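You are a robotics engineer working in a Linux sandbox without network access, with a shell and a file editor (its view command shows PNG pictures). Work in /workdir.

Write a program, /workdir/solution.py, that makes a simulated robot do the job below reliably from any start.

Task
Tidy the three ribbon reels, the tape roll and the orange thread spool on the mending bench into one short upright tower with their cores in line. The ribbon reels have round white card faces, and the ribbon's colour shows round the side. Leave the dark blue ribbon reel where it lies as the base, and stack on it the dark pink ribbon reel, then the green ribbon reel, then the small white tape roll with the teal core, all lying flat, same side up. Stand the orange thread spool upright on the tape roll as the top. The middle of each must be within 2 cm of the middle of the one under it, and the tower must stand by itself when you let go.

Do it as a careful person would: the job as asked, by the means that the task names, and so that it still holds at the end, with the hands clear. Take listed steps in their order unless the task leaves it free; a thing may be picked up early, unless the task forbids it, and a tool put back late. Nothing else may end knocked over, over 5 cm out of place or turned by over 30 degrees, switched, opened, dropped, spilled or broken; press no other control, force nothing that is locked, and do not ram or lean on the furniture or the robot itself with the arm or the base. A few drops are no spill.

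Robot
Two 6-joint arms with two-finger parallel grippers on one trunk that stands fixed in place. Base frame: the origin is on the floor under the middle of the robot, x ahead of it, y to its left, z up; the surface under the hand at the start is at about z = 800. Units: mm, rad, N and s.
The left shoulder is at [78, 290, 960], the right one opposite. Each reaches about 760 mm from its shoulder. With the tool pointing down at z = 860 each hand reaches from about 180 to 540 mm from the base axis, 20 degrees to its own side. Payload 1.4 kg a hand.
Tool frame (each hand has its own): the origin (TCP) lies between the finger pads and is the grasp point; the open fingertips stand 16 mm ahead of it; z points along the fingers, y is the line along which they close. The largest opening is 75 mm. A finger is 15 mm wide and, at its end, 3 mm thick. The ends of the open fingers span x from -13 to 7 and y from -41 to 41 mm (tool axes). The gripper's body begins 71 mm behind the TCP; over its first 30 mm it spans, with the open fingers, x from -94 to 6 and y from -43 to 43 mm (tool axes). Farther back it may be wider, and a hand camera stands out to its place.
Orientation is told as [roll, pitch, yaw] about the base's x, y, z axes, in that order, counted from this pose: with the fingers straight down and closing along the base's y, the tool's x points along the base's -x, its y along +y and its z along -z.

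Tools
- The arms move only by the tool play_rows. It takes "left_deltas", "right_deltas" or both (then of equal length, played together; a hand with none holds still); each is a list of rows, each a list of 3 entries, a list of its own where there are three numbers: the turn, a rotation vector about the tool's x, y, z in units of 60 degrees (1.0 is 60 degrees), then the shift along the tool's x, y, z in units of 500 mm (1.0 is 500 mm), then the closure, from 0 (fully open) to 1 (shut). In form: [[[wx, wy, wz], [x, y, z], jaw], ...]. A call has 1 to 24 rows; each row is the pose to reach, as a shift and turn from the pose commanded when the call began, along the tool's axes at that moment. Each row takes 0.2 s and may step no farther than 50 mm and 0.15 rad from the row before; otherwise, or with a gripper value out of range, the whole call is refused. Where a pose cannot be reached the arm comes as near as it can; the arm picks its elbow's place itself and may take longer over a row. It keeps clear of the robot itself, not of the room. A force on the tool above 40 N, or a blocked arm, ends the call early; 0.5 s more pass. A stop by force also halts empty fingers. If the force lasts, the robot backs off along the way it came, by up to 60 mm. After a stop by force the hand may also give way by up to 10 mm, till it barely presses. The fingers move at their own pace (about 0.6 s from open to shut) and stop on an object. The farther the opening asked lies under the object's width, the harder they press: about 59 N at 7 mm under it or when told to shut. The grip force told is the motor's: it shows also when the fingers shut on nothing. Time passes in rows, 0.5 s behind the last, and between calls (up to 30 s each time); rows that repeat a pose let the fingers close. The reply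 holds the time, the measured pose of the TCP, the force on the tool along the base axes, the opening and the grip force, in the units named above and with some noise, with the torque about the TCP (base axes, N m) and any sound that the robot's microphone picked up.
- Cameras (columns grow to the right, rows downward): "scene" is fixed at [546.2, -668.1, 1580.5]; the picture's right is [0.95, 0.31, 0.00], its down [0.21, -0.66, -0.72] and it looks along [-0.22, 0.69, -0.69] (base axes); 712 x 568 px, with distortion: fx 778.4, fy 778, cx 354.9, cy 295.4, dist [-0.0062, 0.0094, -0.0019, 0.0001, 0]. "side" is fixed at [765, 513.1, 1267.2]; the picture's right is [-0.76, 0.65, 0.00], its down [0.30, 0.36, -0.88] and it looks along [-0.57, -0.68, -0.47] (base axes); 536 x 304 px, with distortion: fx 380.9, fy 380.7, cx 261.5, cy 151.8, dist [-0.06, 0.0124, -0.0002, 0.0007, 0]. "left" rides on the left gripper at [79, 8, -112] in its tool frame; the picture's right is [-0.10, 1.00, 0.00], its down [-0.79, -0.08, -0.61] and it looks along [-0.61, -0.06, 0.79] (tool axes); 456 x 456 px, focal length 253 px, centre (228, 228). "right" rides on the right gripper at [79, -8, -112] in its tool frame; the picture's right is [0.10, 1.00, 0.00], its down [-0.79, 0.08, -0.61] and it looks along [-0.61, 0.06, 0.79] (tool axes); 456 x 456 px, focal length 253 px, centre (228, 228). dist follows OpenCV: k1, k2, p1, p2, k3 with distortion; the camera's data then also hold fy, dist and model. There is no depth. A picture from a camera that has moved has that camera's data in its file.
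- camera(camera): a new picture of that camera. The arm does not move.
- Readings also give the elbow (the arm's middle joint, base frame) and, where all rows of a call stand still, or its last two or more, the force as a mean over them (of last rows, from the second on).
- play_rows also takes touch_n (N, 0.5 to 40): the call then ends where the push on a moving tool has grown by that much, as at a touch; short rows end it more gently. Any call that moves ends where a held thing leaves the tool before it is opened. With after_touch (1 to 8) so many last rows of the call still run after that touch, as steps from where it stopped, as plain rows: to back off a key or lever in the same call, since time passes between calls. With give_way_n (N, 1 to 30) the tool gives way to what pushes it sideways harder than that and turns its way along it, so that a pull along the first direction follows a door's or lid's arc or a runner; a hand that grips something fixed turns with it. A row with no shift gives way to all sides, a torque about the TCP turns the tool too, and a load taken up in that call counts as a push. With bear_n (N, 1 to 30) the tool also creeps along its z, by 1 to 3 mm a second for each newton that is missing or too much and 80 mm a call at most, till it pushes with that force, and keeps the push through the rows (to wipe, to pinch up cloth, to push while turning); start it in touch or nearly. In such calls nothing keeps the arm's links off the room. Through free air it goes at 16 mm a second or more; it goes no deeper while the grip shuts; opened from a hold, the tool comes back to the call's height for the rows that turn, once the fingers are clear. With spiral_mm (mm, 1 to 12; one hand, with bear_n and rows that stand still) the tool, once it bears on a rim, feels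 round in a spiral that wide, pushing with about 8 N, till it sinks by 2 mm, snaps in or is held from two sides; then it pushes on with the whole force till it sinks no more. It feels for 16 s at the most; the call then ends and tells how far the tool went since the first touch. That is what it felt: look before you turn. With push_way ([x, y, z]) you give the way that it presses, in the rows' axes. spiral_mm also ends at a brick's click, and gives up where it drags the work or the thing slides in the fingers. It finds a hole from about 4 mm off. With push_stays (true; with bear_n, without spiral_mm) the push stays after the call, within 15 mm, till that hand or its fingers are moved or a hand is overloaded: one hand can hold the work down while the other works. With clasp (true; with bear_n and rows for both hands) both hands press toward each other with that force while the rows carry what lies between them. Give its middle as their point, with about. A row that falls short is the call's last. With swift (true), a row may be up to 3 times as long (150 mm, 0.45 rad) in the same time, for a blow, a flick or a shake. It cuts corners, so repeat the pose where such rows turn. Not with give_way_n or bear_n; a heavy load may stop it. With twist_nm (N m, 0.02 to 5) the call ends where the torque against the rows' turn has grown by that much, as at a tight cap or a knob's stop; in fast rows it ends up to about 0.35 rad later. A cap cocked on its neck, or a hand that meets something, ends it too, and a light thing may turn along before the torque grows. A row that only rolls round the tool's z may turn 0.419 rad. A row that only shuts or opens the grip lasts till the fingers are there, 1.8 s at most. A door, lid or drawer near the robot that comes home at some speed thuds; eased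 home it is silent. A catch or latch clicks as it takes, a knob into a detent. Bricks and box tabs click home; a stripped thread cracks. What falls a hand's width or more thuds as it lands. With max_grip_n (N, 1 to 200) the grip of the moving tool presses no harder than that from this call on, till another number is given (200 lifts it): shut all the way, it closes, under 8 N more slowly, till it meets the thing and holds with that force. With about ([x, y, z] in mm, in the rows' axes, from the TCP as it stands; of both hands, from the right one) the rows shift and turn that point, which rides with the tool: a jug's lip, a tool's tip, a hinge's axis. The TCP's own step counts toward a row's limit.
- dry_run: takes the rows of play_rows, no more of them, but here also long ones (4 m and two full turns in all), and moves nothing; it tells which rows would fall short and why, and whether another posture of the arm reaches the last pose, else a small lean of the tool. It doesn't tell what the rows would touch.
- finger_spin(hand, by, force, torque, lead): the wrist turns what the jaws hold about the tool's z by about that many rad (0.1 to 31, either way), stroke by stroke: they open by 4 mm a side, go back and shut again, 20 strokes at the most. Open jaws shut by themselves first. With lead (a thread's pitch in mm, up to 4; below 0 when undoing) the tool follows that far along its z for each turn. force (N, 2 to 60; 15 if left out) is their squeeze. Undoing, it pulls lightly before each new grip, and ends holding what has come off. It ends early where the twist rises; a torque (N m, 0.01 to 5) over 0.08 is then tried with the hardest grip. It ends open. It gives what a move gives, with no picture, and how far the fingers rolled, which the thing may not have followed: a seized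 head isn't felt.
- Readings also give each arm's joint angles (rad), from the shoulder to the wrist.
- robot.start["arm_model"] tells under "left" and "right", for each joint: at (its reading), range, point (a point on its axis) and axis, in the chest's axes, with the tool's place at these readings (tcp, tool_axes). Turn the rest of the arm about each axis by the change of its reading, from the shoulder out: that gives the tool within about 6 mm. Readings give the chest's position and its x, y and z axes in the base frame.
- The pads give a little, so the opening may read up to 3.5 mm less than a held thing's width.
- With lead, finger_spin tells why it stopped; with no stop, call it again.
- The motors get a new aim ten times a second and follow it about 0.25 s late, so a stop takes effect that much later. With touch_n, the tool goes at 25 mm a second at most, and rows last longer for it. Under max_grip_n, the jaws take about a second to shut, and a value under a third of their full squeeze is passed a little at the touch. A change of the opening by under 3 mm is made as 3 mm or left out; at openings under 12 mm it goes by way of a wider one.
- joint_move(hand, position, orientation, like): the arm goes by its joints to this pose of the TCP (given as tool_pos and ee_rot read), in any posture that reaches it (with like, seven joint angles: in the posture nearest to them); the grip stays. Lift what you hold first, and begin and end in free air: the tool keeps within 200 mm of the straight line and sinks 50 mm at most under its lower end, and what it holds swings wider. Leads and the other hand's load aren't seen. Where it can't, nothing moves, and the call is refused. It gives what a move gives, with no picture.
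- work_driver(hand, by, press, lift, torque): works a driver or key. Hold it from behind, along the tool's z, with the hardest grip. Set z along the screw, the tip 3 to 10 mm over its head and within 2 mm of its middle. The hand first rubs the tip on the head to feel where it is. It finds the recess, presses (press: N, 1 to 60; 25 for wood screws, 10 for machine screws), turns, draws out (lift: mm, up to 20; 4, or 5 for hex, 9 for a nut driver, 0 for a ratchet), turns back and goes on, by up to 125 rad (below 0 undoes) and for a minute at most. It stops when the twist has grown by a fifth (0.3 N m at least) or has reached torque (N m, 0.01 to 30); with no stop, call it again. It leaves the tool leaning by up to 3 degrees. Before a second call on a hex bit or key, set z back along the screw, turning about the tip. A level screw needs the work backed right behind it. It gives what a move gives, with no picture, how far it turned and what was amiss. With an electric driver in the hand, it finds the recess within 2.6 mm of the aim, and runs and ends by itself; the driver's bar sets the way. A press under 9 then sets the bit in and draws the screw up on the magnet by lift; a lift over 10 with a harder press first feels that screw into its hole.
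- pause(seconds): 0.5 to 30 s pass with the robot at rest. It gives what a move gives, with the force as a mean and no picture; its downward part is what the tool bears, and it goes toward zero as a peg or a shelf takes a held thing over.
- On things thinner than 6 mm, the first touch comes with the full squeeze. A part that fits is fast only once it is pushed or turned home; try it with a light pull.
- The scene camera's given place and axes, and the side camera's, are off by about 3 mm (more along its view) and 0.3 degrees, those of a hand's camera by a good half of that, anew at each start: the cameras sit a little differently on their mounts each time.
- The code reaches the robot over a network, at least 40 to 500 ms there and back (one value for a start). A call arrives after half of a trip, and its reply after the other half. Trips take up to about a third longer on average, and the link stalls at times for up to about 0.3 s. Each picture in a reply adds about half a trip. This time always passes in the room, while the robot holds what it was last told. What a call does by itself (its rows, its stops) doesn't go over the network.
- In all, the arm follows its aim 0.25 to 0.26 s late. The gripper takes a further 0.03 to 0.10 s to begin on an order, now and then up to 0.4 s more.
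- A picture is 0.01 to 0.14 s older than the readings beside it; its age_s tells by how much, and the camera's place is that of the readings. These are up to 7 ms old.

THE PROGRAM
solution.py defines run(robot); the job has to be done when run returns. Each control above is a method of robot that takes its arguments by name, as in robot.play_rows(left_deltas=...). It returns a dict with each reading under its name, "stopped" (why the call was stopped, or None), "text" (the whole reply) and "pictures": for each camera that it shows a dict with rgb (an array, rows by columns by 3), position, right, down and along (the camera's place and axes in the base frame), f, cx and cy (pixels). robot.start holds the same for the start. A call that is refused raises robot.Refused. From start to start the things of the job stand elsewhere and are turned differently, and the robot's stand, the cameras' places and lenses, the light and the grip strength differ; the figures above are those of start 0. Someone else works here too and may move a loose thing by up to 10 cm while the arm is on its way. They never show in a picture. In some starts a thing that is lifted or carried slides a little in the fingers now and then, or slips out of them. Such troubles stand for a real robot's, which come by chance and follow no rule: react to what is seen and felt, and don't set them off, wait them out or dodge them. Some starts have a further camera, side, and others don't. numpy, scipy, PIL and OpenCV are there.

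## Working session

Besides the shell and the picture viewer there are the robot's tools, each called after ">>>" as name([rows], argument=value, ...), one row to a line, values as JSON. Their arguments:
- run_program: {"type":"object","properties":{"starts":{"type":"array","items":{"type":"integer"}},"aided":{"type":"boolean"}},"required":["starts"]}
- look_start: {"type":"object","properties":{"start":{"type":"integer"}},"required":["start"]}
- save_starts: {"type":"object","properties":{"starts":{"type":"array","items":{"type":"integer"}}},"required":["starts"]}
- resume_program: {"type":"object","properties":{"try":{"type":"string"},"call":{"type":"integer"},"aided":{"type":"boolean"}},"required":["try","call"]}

Start 0 reads:
time_s: 0.0
left_tool_pos: [300.3, 144.9, 1006.7]
left_ee_rot: [-0.006, -0.003, -0.004]
left_ft_force: [0.7, 0.6, -0.1]
left_moment: [0.01, 0.02, 0.0]
left_grip_width: 75.0
left_finger_force: 0.0
left_joint angles: [0.499, 0.199, 0.0, 1.499, 1.438, 1.567, 0.496]
left_elbow: [122.9, 266.0, 1218.9]
right_tool_pos: [271.1, -450.6, 1002.5]
right_ee_rot: [-0.012, 0.0, -0.002]
right_ft_force: [0.3, 0.2, -1.2]
right_moment: [-0.02, -0.04, -0.03]
right_grip_width: 75.0
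right_finger_force: 0.1
right_joint angles: [-0.529, 0.089, 0.0, 1.644, 1.403, 1.581, -0.525]
right_elbow: [97.9, -322.0, 1223.0]
chest position: [0.1, 0.1, 959.8]
chest axes: [[1.0, 0.0004, 0.0], [-0.0004, 1.0, 0.0], [0.0, 0.0, 1.0]]
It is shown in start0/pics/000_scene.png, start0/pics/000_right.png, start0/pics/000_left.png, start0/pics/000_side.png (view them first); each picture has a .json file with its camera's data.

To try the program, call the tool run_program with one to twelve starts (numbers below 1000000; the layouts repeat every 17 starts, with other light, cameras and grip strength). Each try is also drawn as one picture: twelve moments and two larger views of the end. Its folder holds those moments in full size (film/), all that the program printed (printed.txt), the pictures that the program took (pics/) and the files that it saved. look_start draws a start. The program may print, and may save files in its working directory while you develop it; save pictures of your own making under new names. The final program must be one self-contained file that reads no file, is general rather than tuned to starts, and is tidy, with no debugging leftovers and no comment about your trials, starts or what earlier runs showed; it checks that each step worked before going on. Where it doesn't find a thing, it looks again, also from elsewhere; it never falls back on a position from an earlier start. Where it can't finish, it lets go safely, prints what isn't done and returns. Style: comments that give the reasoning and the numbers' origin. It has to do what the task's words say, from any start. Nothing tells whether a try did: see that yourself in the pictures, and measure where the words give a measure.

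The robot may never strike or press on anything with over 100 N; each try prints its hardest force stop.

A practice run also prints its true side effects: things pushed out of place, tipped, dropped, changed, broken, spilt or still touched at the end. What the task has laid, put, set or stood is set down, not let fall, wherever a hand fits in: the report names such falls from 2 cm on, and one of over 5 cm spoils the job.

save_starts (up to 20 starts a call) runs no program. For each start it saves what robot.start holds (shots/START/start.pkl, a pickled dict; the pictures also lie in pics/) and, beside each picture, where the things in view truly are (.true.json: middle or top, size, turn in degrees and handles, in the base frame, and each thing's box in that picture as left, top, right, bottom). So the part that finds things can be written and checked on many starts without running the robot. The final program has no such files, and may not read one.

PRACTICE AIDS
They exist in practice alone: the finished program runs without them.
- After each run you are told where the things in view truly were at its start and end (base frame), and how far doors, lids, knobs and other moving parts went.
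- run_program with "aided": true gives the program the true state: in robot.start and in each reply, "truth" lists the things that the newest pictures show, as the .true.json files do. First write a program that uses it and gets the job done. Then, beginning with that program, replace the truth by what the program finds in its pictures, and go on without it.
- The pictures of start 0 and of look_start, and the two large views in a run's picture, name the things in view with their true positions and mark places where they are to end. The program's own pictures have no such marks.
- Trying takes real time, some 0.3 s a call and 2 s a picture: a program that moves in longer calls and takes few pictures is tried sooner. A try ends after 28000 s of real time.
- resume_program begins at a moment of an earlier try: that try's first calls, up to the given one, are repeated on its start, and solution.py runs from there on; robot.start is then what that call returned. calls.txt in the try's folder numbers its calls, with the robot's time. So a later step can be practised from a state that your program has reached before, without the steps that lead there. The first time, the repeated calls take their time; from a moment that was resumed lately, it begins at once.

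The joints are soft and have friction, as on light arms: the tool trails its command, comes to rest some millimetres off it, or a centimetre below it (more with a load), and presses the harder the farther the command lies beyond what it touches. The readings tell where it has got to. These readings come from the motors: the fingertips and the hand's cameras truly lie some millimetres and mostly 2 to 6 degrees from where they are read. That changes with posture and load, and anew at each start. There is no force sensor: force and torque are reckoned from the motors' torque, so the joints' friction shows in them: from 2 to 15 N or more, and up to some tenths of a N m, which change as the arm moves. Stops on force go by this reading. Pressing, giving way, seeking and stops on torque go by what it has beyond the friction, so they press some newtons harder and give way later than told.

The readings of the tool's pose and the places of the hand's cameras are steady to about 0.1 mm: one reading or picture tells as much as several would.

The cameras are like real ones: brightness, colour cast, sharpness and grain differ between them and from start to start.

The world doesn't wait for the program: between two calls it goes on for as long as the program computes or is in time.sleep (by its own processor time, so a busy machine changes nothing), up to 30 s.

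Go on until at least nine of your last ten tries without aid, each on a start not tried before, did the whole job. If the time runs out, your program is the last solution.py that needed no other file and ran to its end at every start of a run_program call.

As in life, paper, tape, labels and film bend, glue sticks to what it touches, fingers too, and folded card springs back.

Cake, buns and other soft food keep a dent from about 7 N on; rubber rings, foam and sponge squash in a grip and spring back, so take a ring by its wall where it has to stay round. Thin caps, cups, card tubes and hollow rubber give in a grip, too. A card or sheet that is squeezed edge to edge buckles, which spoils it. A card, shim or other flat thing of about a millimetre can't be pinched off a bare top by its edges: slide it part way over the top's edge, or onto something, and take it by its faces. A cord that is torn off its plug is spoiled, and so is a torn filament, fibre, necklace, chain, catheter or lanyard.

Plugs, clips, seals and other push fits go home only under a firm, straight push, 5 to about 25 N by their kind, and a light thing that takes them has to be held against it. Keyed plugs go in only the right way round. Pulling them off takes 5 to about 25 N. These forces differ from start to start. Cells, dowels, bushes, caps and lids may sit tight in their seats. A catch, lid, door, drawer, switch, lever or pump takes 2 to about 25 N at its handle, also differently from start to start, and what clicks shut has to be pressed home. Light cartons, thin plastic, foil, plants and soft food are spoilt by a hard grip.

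```bash
cd /workdir; ls -laR . | head -50; cat start0/pics/*.json; nproc; free -g; python3 -c "import sys,cv2,scipy,numpy;print(sys.version,cv2.__version__,scipy.__version__,numpy.__version__)"
```

```text
.:
total 16
drwxr-xr-x  4 agent agent 4096 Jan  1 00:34 .
drwxr-xr-x 22 root  root  4096 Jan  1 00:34 ..
drwxr-xr-x  2 agent agent 4096 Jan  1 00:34 pics
drwxr-xr-x  3 agent agent 4096 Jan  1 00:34 start0

./pics:
total 8
drwxr-xr-x 2 agent agent 4096 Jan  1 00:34 .
drwxr-xr-x 4 agent agent 4096 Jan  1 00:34 ..

./start0:
total 12
drwxr-xr-x 3 agent agent 4096 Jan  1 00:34 .
drwxr-xr-x 4 agent agent 4096 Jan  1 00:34 ..
drwxr-xr-x 2 agent agent 4096 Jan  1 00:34 pics

./start0/pics:
total 1264
drwxr-xr-x 2 agent agent   4096 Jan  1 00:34 .
drwxr-xr-x 3 agent agent   4096 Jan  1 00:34 ..
-rw-r--r-- 1 agent agent    197 Jan  1  1970 000_left.json
-rw-r--r-- 1 agent agent 253091 Jan  1  1970 000_left.png
-rw-r--r-- 1 agent agent    198 Jan  1  1970 000_right.json
-rw-r--r-- 1 agent agent 236506 Jan  1  1970 000_right.png
-rw-r--r-- 1 agent agent    275 Jan  1  1970 000_scene.json
-rw-r--r-- 1 agent agent 516896 Jan  1  1970 000_scene.png
-rw-r--r-- 1 agent agent    273 Jan  1  1970 000_side.json
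-rw-r--r-- 1 agent agent 257060 Jan  1  1970 000_side.png
{"position": [221.1, 153.2, 1118.2], "right": [0.0994, 0.9951, -0.0046], "down": [0.7837, -0.0754, 0.6166], "along": [0.6132, -0.065, -0.7873], "f": 253.1, "cx": 228.0, "cy": 228.0, "age_s": 0.029}{"position": [192.0, -455.8, 1115.1], "right": [-0.0963, 0.9953, -0.0115], "down": [0.7864, 0.0831, 0.6121], "along": [0.6102, 0.0499, -0.7906], "f": 253.1, "cx": 228.0, "cy": 228.0, "age_s": 0.044}{"position": [546.2, -668.1, 1580.5], "right": [0.9507, 0.3102, 0.0], "down": [0.2145, -0.6574, -0.7224], "along": [-0.2241, 0.6867, -0.6915], "f": 778.4, "cx": 354.9, "cy": 295.4, "fy": 778.0, "dist": [-0.0062, 0.0094, -0.0019, 0.0001, 0], "model": "radial", "age_s": 0.094}{"position": [765.0, 513.1, 1267.2], "right": [-0.7629, 0.6465, 0.0], "down": [0.3011, 0.3553, -0.8849], "along": [-0.5721, -0.6751, -0.4657], "f": 380.9, "cx": 261.5, "cy": 151.8, "fy": 380.7, "dist": [-0.06, 0.0124, -0.0002, 0.0007, 0], "model": "radial", "age_s": 0.084}2
               total        used        free      shared  buff/cache   available
Mem:               3           0           3           0           0           3
Swap:              0           0           0
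3.13.15 (main, Aug  5 2026, 12:25:43) [GCC 15.3.0] 4.12.0 1.16.1 2.3.5
```

View /workdir/start0/pics/000_scene.png

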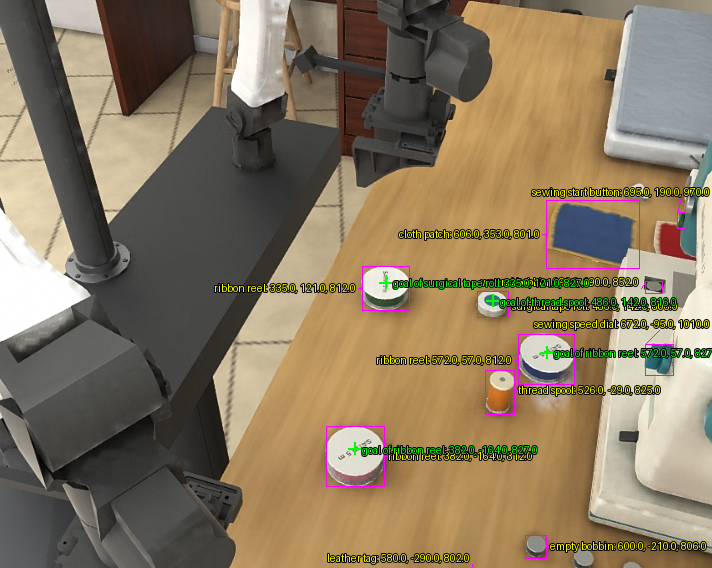

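View /workdir/start0/pics/000_right.png

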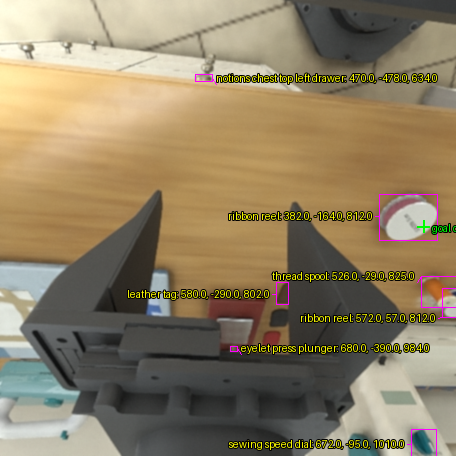

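View /workdir/start0/pics/000_left.png

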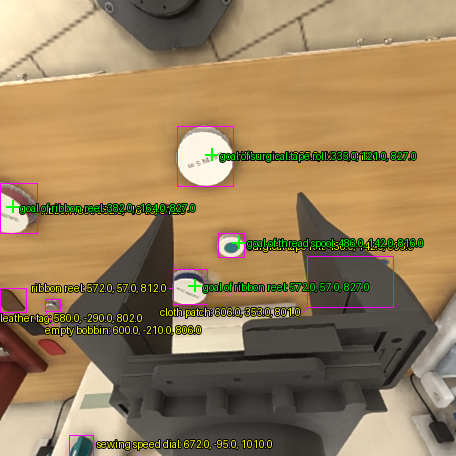

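View /workdir/start0/pics/000_side.png

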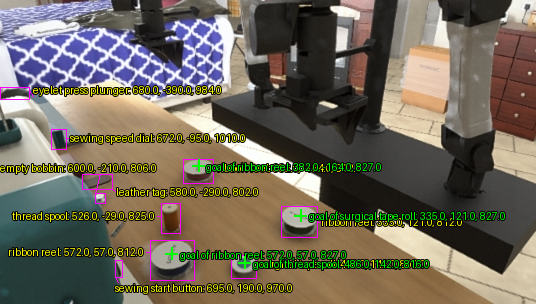

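>>> save_starts(starts=[0,1,2,3,4,5,6,7,8,9,10,11,12,13,14,15,16])

```text
shots/0: start.pkl, pics/000_scene.true.json, pics/000_right.true.json, pics/000_left.true.json, pics/000_side.true.json
shots/1: start.pkl, pics/000_scene.true.json, pics/000_right.true.json, pics/000_left.true.json, pics/000_side.true.json
shots/2: start.pkl, pics/000_scene.true.json, pics/000_right.true.json, pics/000_left.true.json, pics/000_side.true.json
shots/3: start.pkl, pics/000_scene.true.json, pics/000_right.true.json, pics/000_left.true.json, pics/000_side.true.json
shots/4: start.pkl, pics/000_scene.true.json, pics/000_right.true.json, pics/000_left.true.json, pics/000_side.true.json
shots/5: start.pkl, pics/000_scene.true.json, pics/000_right.true.json, pics/000_left.true.json, pics/000_side.true.json
shots/6: start.pkl, pics/000_scene.true.json, pics/000_right.true.json, pics/000_left.true.json, pics/000_side.true.json
shots/7: start.pkl, pics/000_scene.true.json, pics/000_right.true.json, pics/000_left.true.json, pics/000_side.true.json
shots/8: start.pkl, pics/000_scene.true.json, pics/000_right.true.json, pics/000_left.true.json, pics/000_side.true.json
shots/9: start.pkl, pics/000_scene.true.json, pics/000_right.true.json, pics/000_left.true.json, pics/000_side.true.json
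shots/10: start.pkl, pics/000_scene.true.json, pics/000_right.true.json, pics/000_left.true.json, pics/000_side.true.json
shots/11: start.pkl, pics/000_scene.true.json, pics/000_right.true.json, pics/000_left.true.json, pics/000_side.true.json
shots/12: start.pkl, pics/000_scene.true.json, pics/000_right.true.json, pics/000_left.true.json, pics/000_side.true.json
shots/13: start.pkl, pics/000_scene.true.json, pics/000_right.true.json, pics/000_left.true.json, pics/000_side.true.json
shots/14: start.pkl, pics/000_scene.true.json, pics/000_right.true.json, pics/000_left.true.json, pics/000_side.true.json
shots/15: start.pkl, pics/000_scene.true.json, pics/000_right.true.json, pics/000_left.true.json, pics/000_side.true.json
shots/16: start.pkl, pics/000_scene.true.json, pics/000_right.true.json, pics/000_left.true.json, pics/000_side.true.json
```

```bash
cd /workdir; ls shots/0 shots/0/pics shots/1/pics; cat shots/0/pics/000_scene.true.json; echo; python3 -c "
import pickle
s=pickle.load(open('shots/0/start.pkl','rb'))
for k,v in s.items():
    if k=='pictures':
        for c,p in v.items(): print(c,{a:(b if a!='rgb' else b.shape) for a,b in p.items()})
    else: print(k,':',v)
"
```

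```text
shots/0:
pics
start.pkl

shots/0/pics:
000_left.json
000_left.png
000_left.true.json
000_right.json
000_right.png
000_right.true.json
000_scene.json
000_scene.png
000_scene.true.json
000_side.json
000_side.png
000_side.true.json

shots/1/pics:
000_left.json
000_left.png
000_left.true.json
000_right.json
000_right.png
000_right.true.json
000_scene.json
000_scene.png
000_scene.true.json
000_side.json
000_side.png
000_side.true.json
{"time_s": 0.0, "things": [{"name": "ribbon reel", "centre": [382.0, -164.0, 812.0], "size": [68.0, 65.0, 24.0], "yaw": -126.0, "tilt": 0, "foot_top_z": [800.0, 824.0], "box": [326, 426, 384, 486]}, {"name": "ribbon reel", "centre": [572.0, 57.0, 812.0], "size": [68.0, 65.0, 24.0], "yaw": -132.0, "tilt": 0, "foot_top_z": [800.0, 824.0], "box": [518, 334, 574, 384]}, {"name": "ribbon reel", "centre": [335.0, 121.0, 812.0], "size": [68.0, 65.0, 24.0], "yaw": -74.0, "tilt": 0, "foot_top_z": [800.0, 824.0], "box": [362, 266, 409, 310]}, {"name": "surgical tape roll", "centre": [486.0, 142.0, 806.0], "size": [42.0, 42.0, 13.0], "yaw": -13.0, "tilt": 0, "foot_top_z": [800.0, 813.0], "box": [477, 291, 508, 317]}, {"name": "thread spool", "centre": [526.0, -29.0, 825.0], "size": [30.0, 29.0, 50.0], "yaw": 74.0, "tilt": 0, "foot_top_z": [800.0, 850.0], "box": [485, 370, 514, 414]}, {"name": "sewing start button", "centre": [695.0, 190.0, 970.0], "handles": [[692.0, 190.0, 970.0]], "moves": "slides", "axis": [1.0, 0.0, 0.0], "now": -0.0, "shut_open": [0.0, 3.0], "box": [677, 212, 685, 228]}, {"name": "leather tag", "centre": [580.0, -290.0, 802.0], "size": [40.0, 66.0, 4.0], "yaw": 87.0, "tilt": 0, "foot_top_z": [800.0, 804.0], "box": [476, 587, 502, 592]}, {"name": "eyelet press plunger", "centre": [680.0, -390.0, 984.0], "handles": [[680.0, -390.0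, 1022.0]], "moves": "slides", "axis": [0.0, 0.0, -1.0], "now": -0.0, "shut_open": [0.0, 29.0]}, {"name": "notions chest top left drawer", "centre": [470.0, -478.0, 634.0], "handles": [[252.0, -478.0, 658.0]], "moves": "slides", "axis": [-1.0, 0.0, 0.0], "now": 0.0, "shut_open": [0.0, 384.0]}, {"name": "cloth patch", "centre": [606.0, 353.0, 801.0], "corners": [[543.0, 292.0, 802.0], [670.0, 284.0, 801.0], [672.0, 412.0, 802.0], [546.0, 420.0, 803.0]], "top_z": 804.0, "own_corners": [[670.0, 284.0, 801.0], [672.0, 412.0, 802.0], [546.0, 420.0, 803.0], [543.0, 292.0, 802.0]], "lies_open": 1.0, "box": [546, 200, 639, 268]}, {"name": "wound bobbin", "centre": [692.0, 190.0, 852.0], "size": [20.0, 19.0, 12.0], "yaw": 90.0, "tilt": 0, "foot_top_z": [846.0, 858.0], "box": [645, 281, 662, 293]}, {"name": "sewing speed dial", "centre": [672.0, -95.0, 1010.0], "handles": [[665.0, -95.0, 1010.0]], "moves": "turns", "axis": [1.0, 0.0, 0.0], "pivot": [680.0, -95.0, 1010.0], "now": 60.0, "shut_open": [0.0, 120.0], "box": [645, 344, 673, 375]}, {"name": "empty bobbin", "centre": [600.0, -210.0, 806.0], "size": [20.0, 19.0, 12.0], "yaw": 90.0, "tilt": 0, "foot_top_z": [800.0, 812.0], "box": [525, 535, 546, 558]}]}
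stopped : None
text : time_s: 0.0
left_tool_pos: [300.3, 144.9, 1006.7]
left_ee_rot: [-0.006, -0.003, -0.004]
left_ft_force: [0.7, 0.6, -0.1]
left_moment: [0.01, 0.02, 0.0]
left_grip_width: 75.0
left_finger_force: 0.0
left_joint angles: [0.499, 0.199, 0.0, 1.499, 1.438, 1.567, 0.496]
left_elbow: [122.9, 266.0, 1218.9]
right_tool_pos: [271.1, -450.6, 1002.5]
right_ee_rot: [-0.012, 0.0, -0.002]
right_ft_force: [0.3, 0.2, -1.2]
right_moment: [-0.02, -0.04, -0.03]
right_grip_width: 75.0
right_finger_force: 0.1
right_joint angles: [-0.529, 0.089, 0.0, 1.644, 1.403, 1.581, -0.525]
right_elbow: [97.9, -322.0, 1223.0]
chest position: [0.1, 0.1, 959.8]
chest axes: [[1.0, 0.0004, 0.0], [-0.0004, 1.0, 0.0], [0.0, 0.0, 1.0]]
time_s : 0.0
left_tool_pos : [300.3, 144.9, 1006.7]
left_ee_rot : [-0.006, -0.003, -0.004]
left_ft_force : [0.7, 0.6, -0.1]
left_moment : [0.01, 0.02, 0.0]
left_grip_width : 75.0
left_finger_force : 0.0
left_joint angles : [0.499, 0.199, 0.0, 1.499, 1.438, 1.567, 0.496]
left_elbow : [122.9, 266.0, 1218.9]
right_tool_pos : [271.1, -450.6, 1002.5]
right_ee_rot : [-0.012, 0.0, -0.002]
right_ft_force : [0.3, 0.2, -1.2]
right_moment : [-0.02, -0.04, -0.03]
right_grip_width : 75.0
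right_finger_force : 0.1
right_joint angles : [-0.529, 0.089, 0.0, 1.644, 1.403, 1.581, -0.525]
right_elbow : [97.9, -322.0, 1223.0]
chest position : [0.1, 0.1, 959.8]
chest axes : [[1.0, 0.0004, 0.0], [-0.0004, 1.0, 0.0], [0.0, 0.0, 1.0]]
scene {'position': array([ 546.2, -668.1, 1580.5]), 'right': array([0.9507, 0.3102, 0.    ]), 'down': array([ 0.2145, -0.6574, -0.7224]), 'along': array([-0.2241,  0.6867, -0.6915]), 'f': 778.4, 'cx': 354.9, 'cy': 295.4, 'fy': 778.0, 'dist': array([-0.0062,  0.0094, -0.0019,  0.0001,  0.    ]), 'model': 'radial', 'age_s': 0.094, 'rgb': (568, 712, 3)}
right {'position': array([ 192. , -455.8, 1115.1]), 'right': array([-0.0963,  0.9953, -0.0115]), 'down': array([0.7864, 0.0831, 0.6121]), 'along': array([ 0.6102,  0.0499, -0.7906]), 'f': 253.1, 'cx': 228.0, 'cy': 228.0, 'age_s': 0.044, 'rgb': (456, 456, 3)}
left {'position': array([ 221.1,  153.2, 1118.2]), 'right': array([ 0.0994,  0.9951, -0.0046]), 'down': array([ 0.7837, -0.0754,  0.6166]), 'along': array([ 0.6132, -0.065 , -0.7873]), 'f': 253.1, 'cx': 228.0, 'cy': 228.0, 'age_s': 0.029, 'rgb': (456, 456, 3)}
side {'position': array([ 765. ,  513.1, 1267.2]), 'right': array([-0.7629,  0.6465,  0.    ]), 'down': array([ 0.3011,  0.3553, -0.8849]), 'along': array([-0.5721, -0.6751, -0.4657]), 'f': 380.9, 'cx': 261.5, 'cy': 151.8, 'fy': 380.7, 'dist': array([-0.06  ,  0.0124, -0.0002,  0.0007,  0.    ]), 'model': 'radial', 'age_s': 0.084, 'rgb': (304, 536, 3)}
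arm_model : {'left': {'at': [0.49882, 0.19827, 0.0, 1.49976, 1.43798, 1.56765, 0.49585], 'range': [[-2.58309, 3.01942], [-1.53589, 2.05949], [0.0, 0.0], [0.03491, 3.05433], [-1.53589, 1.53589], [0.03491, 3.10669], [-2.05949, 2.05949]], 'point': [[60.0, 300.0, -40.9], [77.6, 290.4, 0.0], [77.6, 290.4, 0.0], [123.2, 265.5, 258.8], [343.3, 145.6, 287.3], [378.4, 126.6, 213.5], [343.8, 145.3, 178.0]], 'axis': [[0.0, 0.0, -1.0], [0.4784, 0.8781, 0.0], [0.0, 0.0, 0.0], [0.4784, 0.8781, 0.0], [0.4784, 0.8781, 0.0], [0.8781, -0.4784, 0.0056], [-0.0035, 0.0054, 1.0]], 'slides': [False, False, False, False, False, False, False], 'tcp': [300.3, 144.7, 46.8], 'tool_axes': [[-1.0, 0.003, -0.0035], [0.003, 1.0, -0.0054], [0.0035, -0.0054, -1.0]]}, 'right': {'at': [-0.52796, 0.08866, 0.0, 1.6434, 1.40394, 1.58144, -0.52587], 'range': [[-2.58309, 3.01942], [-1.53589, 2.05949], [0.0, 0.0], [0.03491, 3.05433], [-1.53589, 1.53589], [0.03491, 3.10669], [-2.05949, 2.05949]], 'point': [[60.0, -300.0, -40.9], [77.3, -310.1, 0.0], [77.3, -310.1, 0.0], [97.5, -321.8, 263.0], [314.7, -448.5, 282.8], [349.2, -468.6, 209.0], [315.0, -449.2, 173.5]], 'axis': [[0.0, 0.0, 1.0], [0.5038, 0.8638, 0.0], [0.0, 0.0, 0.0], [0.5038, 0.8638, 0.0], [0.5038, 0.8638, 0.0], [-0.8638, 0.5038, -0.0055], [-0.0007, -0.012, -0.9999]], 'slides': [False, False, False, False, False, False, False], 'tcp': [270.9, -450.7, 42.6], 'tool_axes': [[-1.0, 0.0021, 0.0007], [0.0021, 0.9999, -0.012], [-0.0007, -0.012, -0.9999]]}}
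```

```bash
cd /workdir; cat > dump.py <<'E'
import pickle,json,glob,sys
import numpy as np
for s in map(int,sys.argv[1:]):
    st=pickle.load(open(f'shots/{s}/start.pkl','rb'))
    print('== start',s,'cams',[(c,p['rgb'].shape[:2],round(p['f'])) for c,p in st['pictures'].items()],'scene',st['pictures']['scene']['position'],st['pictures']['scene']['along'])
    print('  L',st['left_tool_pos'],st['left_ee_rot'],'R',st['right_tool_pos'],st['right_ee_rot'],'chest',st['chest position'], st['arm_model']['left']['point'][0])
    seen={}
    for f in glob.glob(f'shots/{s}/pics/*.true.json'):
        cam=f.split('_')[-1].split('.')[0]
        for t in json.load(open(f))['things']:
            k=(t['name'],tuple(t['centre']))
            seen.setdefault(k,[t,[]])
            if 'box' in t: seen[k][1].append(cam)
    for k,(t,c) in sorted(seen.items()):
        if any(w in k[0] for w in('reel','tape','spool')): print('   ',k,t.get('size'),t.get('yaw'),c)
    print('     others:',[(k[0],k[1]) for k in sorted(seen) if not any(w in k[0] for w in('reel','tape','spool'))])
E
python3 dump.py $(seq 0 16)
```

```text
== start 0 cams [('scene', (568, 712), 778), ('right', (456, 456), 253), ('left', (456, 456), 253), ('side', (304, 536), 381)] scene [ 546.2 -668.1 1580.5] [-0.2241  0.6867 -0.6915]
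  L [300.3, 144.9, 1006.7] [-0.006, -0.003, -0.004] R [271.1, -450.6, 1002.5] [-0.012, 0.0, -0.002] chest [0.1, 0.1, 959.8] [60.0, 300.0, -40.9]
    ('ribbon reel', (335.0, 121.0, 812.0)) [68.0, 65.0, 24.0] -74.0 ['side', 'scene', 'left']
    ('ribbon reel', (382.0, -164.0, 812.0)) [68.0, 65.0, 24.0] -126.0 ['side', 'scene', 'right', 'left']
    ('ribbon reel', (572.0, 57.0, 812.0)) [68.0, 65.0, 24.0] -132.0 ['side', 'scene', 'right', 'left']
    ('surgical tape roll', (486.0, 142.0, 806.0)) [42.0, 42.0, 13.0] -13.0 ['side', 'scene', 'left']
    ('thread spool', (526.0, -29.0, 825.0)) [30.0, 29.0, 50.0] 74.0 ['side', 'scene', 'right']
     others: [('cloth patch', (606.0, 353.0, 801.0)), ('empty bobbin', (600.0, -210.0, 806.0)), ('eyelet press plunger', (680.0, -390.0, 984.0)), ('leather tag', (580.0, -290.0, 802.0)), ('notions chest top left drawer', (470.0, -478.0, 634.0)), ('sewing speed dial', (672.0, -95.0, 1010.0)), ('sewing start button', (695.0, 190.0, 970.0)), ('wound bobbin', (692.0, 190.0, 852.0))]
== start 1 cams [('scene', (568, 712), 727), ('right', (456, 456), 253), ('left', (456, 456), 253), ('side', (304, 536), 392)] scene [ 843.9 -536.8 1581.3] [-0.455   0.5523 -0.6985]
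  L [280.4, 182.1, 1006.4] [-0.003, -0.007, -0.003] R [274.4, -444.6, 1003.5] [-0.012, 0.0, -0.003] chest [-0.0, -0.1, 960.0] [60.0, 300.0, -40.9]
    ('ribbon reel', (417.0, -60.0, 812.0)) [68.0, 65.0, 24.0] -178.0 ['side', 'scene', 'right', 'left']
    ('ribbon reel', (430.0, 237.0, 812.0)) [68.0, 65.0, 24.0] 155.0 ['side', 'scene', 'left']
    ('ribbon reel', (526.0, -7.0, 812.0)) [68.0, 65.0, 24.0] -34.0 ['side', 'scene', 'right']
    ('surgical tape roll', (550.0, 154.0, 806.0)) [42.0, 42.0, 13.0] -13.0 ['side', 'scene', 'left']
    ('thread spool', (692.0, -112.0, 825.0)) [30.0, 29.0, 50.0] -136.0 ['side', 'scene']
     others: []
== start 2 cams [('scene', (568, 712), 778), ('right', (456, 456), 253), ('left', (456, 456), 253), ('side', (304, 536), 371)] scene [ 608.9 -593.6 1625.7] [-0.2439  0.6377 -0.7306]
  L [299.2, 146.4, 1007.0] [-0.011, -0.002, -0.004] R [270.8, -448.6, 1003.1] [-0.009, 0.004, -0.002] chest [-0.1, 0.0, 960.0] [60.0, 300.0, -40.9]
    ('ribbon reel', (395.0, 206.0, 812.0)) [68.0, 65.0, 24.0] -61.0 ['side', 'scene', 'left']
    ('ribbon reel', (439.0, -94.0, 812.0)) [68.0, 65.0, 24.0] -95.0 ['side', 'scene', 'right', 'left']
    ('ribbon reel', (613.0, -87.0, 812.0)) [68.0, 65.0, 24.0] -83.0 ['side', 'scene']
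    ('surgical tape roll', (564.0, 187.0, 806.0)) [42.0, 42.0, 13.0] 16.0 ['side', 'scene', 'left']
    ('thread spool', (536.0, -56.0, 825.0)) [30.0, 29.0, 50.0] 141.0 ['side', 'scene', 'right']
     others: []
== start 3 cams [('scene', (568, 712), 634), ('right', (456, 456), 253), ('left', (456, 456), 253), ('side', (304, 536), 392)] scene [ 797.7  295.4 1625.3] [-0.4448 -0.3392 -0.8289]
  L [262.9, 76.1, 1006.5] [0.002, -0.005, -0.002] R [254.5, -473.1, 1005.8] [-0.014, 0.002, -0.007] chest [0.0, -0.1, 959.9] [60.0, 300.0, -40.9]
    ('ribbon reel', (404.0, 167.0, 812.0)) [68.0, 65.0, 24.0] -64.0 ['side', 'scene', 'left']
    ('ribbon reel', (478.0, -200.0, 812.0)) [68.0, 65.0, 24.0] -176.0 ['side', 'scene', 'right', 'left']
    ('ribbon reel', (572.0, -49.0, 812.0)) [68.0, 65.0, 24.0] 157.0 ['side', 'scene', 'right', 'left']
    ('surgical tape roll', (646.0, 143.0, 806.0)) [42.0, 42.0, 13.0] -111.0 ['side', 'scene', 'left']
    ('thread spool', (594.0, -191.0, 825.0)) [30.0, 29.0, 50.0] -143.0 ['side', 'scene', 'right']
     others: []
== start 4 cams [('scene', (568, 712), 778), ('right', (456, 456), 253), ('left', (456, 456), 253), ('side', (304, 536), 392)] scene [ 864.6 -462.7 1823.3] [-0.4584  0.4329 -0.7762]
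  L [302.5, 145.2, 1006.6] [0.002, -0.007, -0.002] R [256.9, -94.3, 1006.2] [-0.002, -0.007, 0.004] chest [-0.0, -0.0, 960.1] [60.0, 300.0, -40.9]
    ('ribbon reel', (329.0, -105.0, 812.0)) [68.0, 65.0, 24.0] -136.0 ['side', 'scene', 'right', 'left']
    ('ribbon reel', (458.0, 48.0, 812.0)) [68.0, 65.0, 24.0] -177.0 ['side', 'scene', 'right', 'left']
    ('ribbon reel', (463.0, 258.0, 812.0)) [68.0, 65.0, 24.0] -133.0 ['side', 'scene', 'right', 'left']
    ('surgical tape roll', (557.0, 199.0, 806.0)) [42.0, 42.0, 13.0] 94.0 ['side', 'scene', 'left']
    ('thread spool', (454.0, -145.0, 825.0)) [30.0, 29.0, 50.0] -150.0 ['side', 'scene', 'right', 'left']
     others: [('cloth patch', (606.0, 303.0, 801.0)), ('empty bobbin', (600.0, -260.0, 806.0)), ('sewing machine power switch', (671.0, -145.0, 882.0)), ('sewing speed dial', (672.0, -145.0, 1010.0)), ('sewing start button', (695.0, 140.0, 970.0))]
== start 5 cams [('scene', (568, 712), 751), ('right', (456, 456), 253), ('left', (456, 456), 253), ('side', (304, 536), 389)] scene [ 777.3  119.7 1574.4] [-0.6091 -0.0984 -0.787 ]
  L [287.4, 166.9, 1006.3] [-0.003, 0.007, -0.002] R [305.7, -130.9, 1006.6] [0.009, 0.0, 0.003] chest [-0.1, 0.0, 960.1] [60.0, 300.0, -40.9]
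    ('ribbon reel', (342.0, 37.0, 812.0)) [68.0, 65.0, 24.0] -33.0 ['side', 'scene', 'right', 'left']
    ('ribbon reel', (347.0, -151.0, 812.0)) [68.0, 65.0, 24.0] 95.0 ['side', 'scene', 'right', 'left']
    ('ribbon reel', (445.0, 153.0, 812.0)) [68.0, 65.0, 24.0] 98.0 ['side', 'scene', 'right', 'left']
    ('surgical tape roll', (417.0, 240.0, 806.0)) [42.0, 42.0, 13.0] 60.0 ['side', 'scene', 'right', 'left']
    ('thread spool', (506.0, -87.0, 825.0)) [30.0, 29.0, 50.0] 7.0 ['side', 'scene', 'right', 'left']
     others: [('empty bobbin', (650.0, -210.0, 806.0)), ('empty bobbin', (700.0, -210.0, 806.0)), ('leather tag', (630.0, -290.0, 802.0)), ('sewing machine power switch', (721.0, -95.0, 882.0)), ('sewing speed dial', (722.0, -95.0, 1010.0))]
== start 6 cams [('scene', (568, 712), 727), ('right', (456, 456), 253), ('left', (456, 456), 253), ('side', (304, 536), 392)] scene [ 656.3  565.1 1419.3] [-0.417  -0.6747 -0.609 ]
  L [295.4, 153.6, 1006.6] [-0.007, 0.002, -0.002] R [298.3, -147.2, 1027.4] [0.009, 0.002, 0.003] chest [-0.1, 0.0, 960.2] [60.0, 300.0, -40.9]
    ('ribbon reel', (288.0, 132.0, 812.0)) [68.0, 65.0, 24.0] 99.0 ['side', 'scene', 'right', 'left']
    ('ribbon reel', (343.0, -67.0, 812.0)) [68.0, 65.0, 24.0] -160.0 ['side', 'scene', 'right', 'left']
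    ('ribbon reel', (457.0, -38.0, 812.0)) [68.0, 65.0, 24.0] 13.0 ['side', 'scene', 'right', 'left']
    ('surgical tape roll', (594.0, 46.0, 806.0)) [42.0, 42.0, 13.0] -2.0 ['side', 'scene', 'left']
    ('thread spool', (556.0, -53.0, 825.0)) [30.0, 29.0, 50.0] -43.0 ['side', 'scene', 'right']
     others: [('cloth patch', (606.0, 253.0, 801.0)), ('empty bobbin', (600.0, -310.0, 806.0)), ('empty bobbin', (650.0, -310.0, 806.0)), ('leather tag', (580.0, -390.0, 802.0)), ('sewing machine power switch', (670.0, -195.0, 882.0)), ('sewing speed dial', (672.0, -195.0, 1010.0)), ('sewing start button', (695.0, 90.0, 970.0)), ('tailor chalk', (610.0, 379.0, 803.0)), ('wound bobbin', (692.0, 90.0, 852.0))]
== start 7 cams [('scene', (568, 712), 746), ('right', (456, 456), 253), ('left', (456, 456), 253), ('side', (304, 536), 392)] scene [ 402.3  478.4 1608.9] [-0.1042 -0.5513 -0.8278]
  L [243.6, 120.8, 1033.5] [-0.009, 0.002, -0.003] R [308.5, -127.4, 1007.0] [0.002, -0.005, 0.004] chest [0.1, 0.0, 959.9] [60.0, 300.0, -40.9]
    ('ribbon reel', (341.0, -122.0, 812.0)) [68.0, 65.0, 24.0] -106.0 ['side', 'scene', 'right', 'left']
    ('ribbon reel', (348.0, 192.0, 812.0)) [68.0, 65.0, 24.0] 133.0 ['side', 'scene', 'right', 'left']
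    ('ribbon reel', (562.0, -27.0, 812.0)) [68.0, 65.0, 24.0] -3.0 ['side', 'scene', 'right', 'left']
    ('surgical tape roll', (544.0, 182.0, 806.0)) [42.0, 42.0, 13.0] -176.0 ['side', 'scene', 'right', 'left']
    ('thread spool', (493.0, -59.0, 825.0)) [30.0, 29.0, 50.0] 140.0 ['side', 'scene', 'right']
     others: [('empty bobbin', (650.0, -260.0, 806.0)), ('leather tag', (630.0, -340.0, 802.0)), ('sewing machine power switch', (721.0, -145.0, 882.0)), ('sewing speed dial', (722.0, -145.0, 1010.0))]
== start 8 cams [('scene', (568, 712), 778), ('right', (456, 456), 253), ('left', (456, 456), 253), ('side', (304, 536), 390)] scene [ 511.6 -652.5 1626.1] [-0.1545  0.666  -0.7298]
  L [254.3, 94.5, 1006.5] [-0.007, 0.005, -0.002] R [269.1, -452.7, 1003.5] [-0.012, 0.002, -0.004] chest [0.0, 0.0, 960.1] [60.0, 300.0, -40.9]
    ('ribbon reel', (332.0, 173.0, 812.0)) [68.0, 65.0, 24.0] 154.0 ['side', 'scene', 'left']
    ('ribbon reel', (406.0, -177.0, 812.0)) [68.0, 65.0, 24.0] -136.0 ['side', 'scene', 'right', 'left']
    ('ribbon reel', (461.0, -7.0, 812.0)) [68.0, 65.0, 24.0] -76.0 ['side', 'scene', 'right', 'left']
    ('surgical tape roll', (613.0, 139.0, 806.0)) [42.0, 42.0, 13.0] 81.0 ['side', 'scene', 'left']
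    ('thread spool', (606.0, -17.0, 825.0)) [30.0, 29.0, 50.0] 55.0 ['side', 'scene', 'right', 'left']
     others: [('cloth patch', (606.0, 253.0, 801.0)), ('empty bobbin', (600.0, -310.0, 806.0)), ('eyelet press plunger', (680.0, -490.0, 984.0)), ('leather tag', (580.0, -390.0, 802.0)), ('leather tag', (665.0, -390.0, 802.0)), ('notions chest top left drawer', (470.0, -579.0, 634.0)), ('sewing start button', (695.0, 90.0, 970.0))]
== start 9 cams [('scene', (568, 712), 778), ('right', (456, 456), 253), ('left', (456, 456), 253), ('side', (304, 536), 392)] scene [ 582.   646.9 1416.1] [-0.2726 -0.7536 -0.5981]
  L [288.3, 170.3, 1031.4] [0.005, -0.003, 0.002] R [262.3, -79.2, 1006.5] [-0.004, -0.007, 0.003] chest [0.1, -0.0, 959.9] [60.0, 300.0, -40.9]
    ('ribbon reel', (356.0, -114.0, 812.0)) [68.0, 65.0, 24.0] -119.0 ['side', 'scene', 'right', 'left']
    ('ribbon reel', (385.0, 182.0, 812.0)) [68.0, 65.0, 24.0] -43.0 ['side', 'scene', 'right', 'left']
    ('ribbon reel', (517.0, 123.0, 812.0)) [68.0, 65.0, 24.0] 173.0 ['side', 'scene', 'left']
    ('surgical tape roll', (606.0, 140.0, 806.0)) [42.0, 42.0, 13.0] -177.0 ['side', 'scene', 'left']
    ('thread spool', (540.0, 41.0, 825.0)) [30.0, 29.0, 50.0] -137.0 ['side', 'scene', 'right', 'left']
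     others: [('cloth patch', (606.0, 353.0, 801.0)), ('empty bobbin', (600.0, -210.0, 806.0)), ('leather tag', (580.0, -290.0, 802.0)), ('sewing machine power switch', (671.0, -95.0, 882.0)), ('sewing speed dial', (672.0, -95.0, 1010.0)), ('sewing start button', (695.0, 190.0, 970.0)), ('wound bobbin', (692.0, 190.0, 852.0))]
== start 10 cams [('scene', (568, 712), 725), ('right', (456, 456), 253), ('left', (456, 456), 253), ('side', (304, 536), 383)] scene [ 787.1 -728.4 1364.1] [-0.5623  0.651  -0.5099]
  L [258.9, 91.3, 1006.4] [0.003, -0.009, -0.002] R [236.0, -485.5, 1032.0] [-0.016, 0.0, 0.001] chest [-0.0, 0.1, 959.9] [60.0, 300.0, -40.9]
    ('ribbon reel', (339.0, -37.0, 812.0)) [68.0, 65.0, 24.0] 83.0 ['side', 'scene', 'left']
    ('ribbon reel', (461.0, -220.0, 812.0)) [68.0, 65.0, 24.0] -72.0 ['side', 'scene', 'right', 'left']
    ('ribbon reel', (494.0, -21.0, 812.0)) [68.0, 65.0, 24.0] -45.0 ['side', 'scene', 'right', 'left']
    ('surgical tape roll', (429.0, 94.0, 806.0)) [42.0, 42.0, 13.0] -179.0 ['side', 'scene', 'left']
    ('thread spool', (588.0, -134.0, 825.0)) [30.0, 29.0, 50.0] -121.0 ['side', 'scene']
     others: []
== start 11 cams [('scene', (568, 712), 761), ('right', (456, 456), 253), ('left', (456, 456), 253), ('side', (304, 536), 392)] scene [ 753.5  568.4 1323.7] [-0.4009 -0.7375 -0.5434]
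  L [283.8, 172.9, 1006.2] [0.0, 0.01, 0.0] R [304.5, -145.2, 1009.8] [0.005, -0.021, 0.002] chest [0.0, -0.0, 960.1] [60.0, 300.0, -40.9]
    ('ribbon reel', (535.0, -103.0, 812.0)) [68.0, 65.0, 24.0] -26.0 ['side', 'scene', 'right', 'left']
    ('ribbon reel', (542.0, -10.0, 812.0)) [68.0, 65.0, 24.0] 2.0 ['side', 'scene', 'right']
    ('ribbon reel', (559.0, 113.0, 812.0)) [68.0, 65.0, 24.0] -73.0 ['side', 'scene', 'right', 'left']
    ('surgical tape roll', (641.0, 120.0, 806.0)) [42.0, 42.0, 13.0] -150.0 ['side', 'scene', 'left']
    ('thread spool', (662.0, 19.0, 825.0)) [30.0, 29.0, 50.0] 148.0 ['side', 'scene', 'right', 'left']
     others: [('cloth patch', (656.0, 303.0, 801.0)), ('empty bobbin', (650.0, -260.0, 806.0)), ('leather tag', (630.0, -340.0, 802.0)), ('sewing machine power switch', (721.0, -145.0, 882.0)), ('sewing speed dial', (722.0, -145.0, 1010.0))]
== start 12 cams [('scene', (568, 712), 610), ('right', (456, 456), 253), ('left', (456, 456), 253), ('side', (304, 536), 392)] scene [ 921.2  378.2 1571.4] [-0.4974 -0.3939 -0.773 ]
  L [289.4, 165.1, 1027.4] [-0.009, 0.002, -0.002] R [279.0, -441.0, 1028.1] [-0.011, 0.0, -0.002] chest [-0.1, 0.0, 960.1] [60.0, 300.0, -40.9]
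    ('ribbon reel', (457.0, 182.0, 812.0)) [68.0, 65.0, 24.0] 24.0 ['side', 'scene', 'left']
    ('ribbon reel', (473.0, -102.0, 812.0)) [68.0, 65.0, 24.0] -61.0 ['side', 'scene', 'right', 'left']
    ('ribbon reel', (644.0, 38.0, 812.0)) [68.0, 65.0, 24.0] 87.0 ['side', 'scene', 'right', 'left']
    ('surgical tape roll', (706.0, 221.0, 806.0)) [42.0, 42.0, 13.0] -131.0 ['side', 'scene']
    ('thread spool', (625.0, -36.0, 825.0)) [30.0, 29.0, 50.0] -155.0 ['side', 'scene', 'right']
     others: []
== start 13 cams [('scene', (568, 712), 734), ('right', (456, 456), 253), ('left', (456, 456), 253), ('side', (304, 536), 392)] scene [ 556.3  526.  1523. ] [-0.1637 -0.6615 -0.7319]
  L [240.9, 123.2, 1033.0] [0.002, 0.014, -0.009] R [310.2, -125.4, 1006.6] [-0.003, -0.007, 0.003] chest [-0.2, -0.1, 959.9] [60.0, 300.0, -40.9]
    ('ribbon reel', (438.0, 113.0, 812.0)) [68.0, 65.0, 24.0] 175.0 ['side', 'scene', 'right', 'left']
    ('ribbon reel', (537.0, -41.0, 812.0)) [68.0, 65.0, 24.0] -145.0 ['side', 'scene', 'right', 'left']
    ('ribbon reel', (641.0, 12.0, 812.0)) [68.0, 65.0, 24.0] -74.0 ['side', 'scene', 'right', 'left']
    ('surgical tape roll', (629.0, 94.0, 806.0)) [42.0, 42.0, 13.0] 173.0 ['side', 'scene', 'left']
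    ('thread spool', (668.0, -109.0, 825.0)) [30.0, 29.0, 50.0] 162.0 ['side', 'scene', 'right']
     others: [('empty bobbin', (650.0, -260.0, 806.0)), ('leather tag', (630.0, -340.0, 802.0)), ('sewing machine power switch', (720.0, -145.0, 882.0)), ('sewing speed dial', (722.0, -145.0, 1010.0))]
== start 14 cams [('scene', (568, 712), 681), ('right', (456, 456), 253), ('left', (456, 456), 253), ('side', (304, 536), 392)] scene [ 777.9  396.8 1518.5] [-0.5035 -0.4682 -0.7261]
  L [303.8, 135.0, 1006.9] [-0.005, 0.002, -0.002] R [271.4, -448.7, 1003.5] [-0.014, 0.002, -0.002] chest [-0.2, -0.2, 959.8] [60.0, 300.0, -40.9]
    ('ribbon reel', (357.0, 61.0, 812.0)) [68.0, 65.0, 24.0] -147.0 ['side', 'scene', 'left']
    ('ribbon reel', (407.0, -151.0, 812.0)) [68.0, 65.0, 24.0] 79.0 ['side', 'scene', 'right', 'left']
    ('ribbon reel', (559.0, 55.0, 812.0)) [68.0, 65.0, 24.0] 52.0 ['side', 'scene', 'right', 'left']
    ('surgical tape roll', (492.0, 217.0, 806.0)) [42.0, 42.0, 13.0] -141.0 ['side', 'scene', 'left']
    ('thread spool', (586.0, -30.0, 825.0)) [30.0, 29.0, 50.0] -158.0 ['side', 'scene', 'right']
     others: [('cloth patch', (656.0, 303.0, 801.0)), ('leather tag', (630.0, -340.0, 802.0)), ('sewing start button', (745.0, 140.0, 970.0))]
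== start 15 cams [('scene', (568, 712), 778), ('right', (456, 456), 253), ('left', (456, 456), 253), ('side', (304, 536), 392)] scene [ 587.9 -793.  1491.7] [-0.2317  0.7931 -0.5633]
  L [295.8, 153.5, 1006.5] [-0.012, -0.005, -0.003] R [263.3, -459.2, 1004.1] [-0.014, -0.002, -0.003] chest [0.0, -0.0, 959.9] [60.0, 300.0, -40.9]
    ('ribbon reel', (379.0, 162.0, 812.0)) [68.0, 65.0, 24.0] 97.0 ['side', 'scene', 'left']
    ('ribbon reel', (456.0, -71.0, 812.0)) [68.0, 65.0, 24.0] -90.0 ['side', 'scene', 'right', 'left']
    ('ribbon reel', (570.0, -42.0, 812.0)) [68.0, 65.0, 24.0] 74.0 ['side', 'scene', 'right']
    ('surgical tape roll', (588.0, 181.0, 806.0)) [42.0, 42.0, 13.0] 9.0 ['side', 'scene', 'left']
    ('thread spool', (441.0, -203.0, 825.0)) [30.0, 29.0, 50.0] -68.0 ['side', 'scene', 'right', 'left']
     others: [('tailor chalk', (625.0, 379.0, 803.0))]
== start 16 cams [('scene', (568, 712), 691), ('right', (456, 456), 253), ('left', (456, 456), 253), ('side', (304, 536), 392)] scene [ 677.9  616.3 1416.9] [-0.2858 -0.7368 -0.6127]
  L [297.7, 152.2, 1006.5] [0.004, -0.005, -0.001] R [309.4, -126.2, 1006.9] [-0.002, -0.006, 0.005] chest [0.1, -0.0, 960.0] [60.0, 300.0, -40.9]
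    ('ribbon reel', (441.0, 153.0, 812.0)) [68.0, 65.0, 24.0] -41.0 ['side', 'scene', 'right', 'left']
    ('ribbon reel', (498.0, 5.0, 812.0)) [68.0, 65.0, 24.0] 34.0 ['side', 'scene', 'right', 'left']
    ('ribbon reel', (610.0, -123.0, 812.0)) [68.0, 65.0, 24.0] 64.0 ['side', 'scene', 'right']
    ('surgical tape roll', (631.0, 140.0, 806.0)) [42.0, 42.0, 13.0] -166.0 ['side', 'scene', 'left']
    ('thread spool', (701.0, -109.0, 825.0)) [30.0, 29.0, 50.0] -154.0 ['side', 'scene', 'right']
     others: []
```

```bash
cd /workdir; mkdir -p viz; python3 -c "
import pickle,cv2,numpy as np
for g,rg in enumerate([range(0,6),range(6,12),range(12,17)]):
    ims=[]
    for s in rg:
        st=pickle.load(open(f'shots/{s}/start.pkl','rb'))
        im=st['pictures']['scene']['rgb'][:,:,::-1].copy()
        c=np.zeros((600,760,3),np.uint8); h,w=im.shape[:2]; c[:min(h,600),:min(w,760)]=im[:600,:760]
        cv2.putText(c,str(s),(5,25),0,1,(0,0,255),2)
        ims.append(c)
    while len(ims)<6: ims.append(np.zeros_like(ims[0]))
    cv2.imwrite(f'viz/scenes{g}.png',np.vstack([np.hstack(ims[:3]),np.hstack(ims[3:])]))
"
```

```text
(no output)
```

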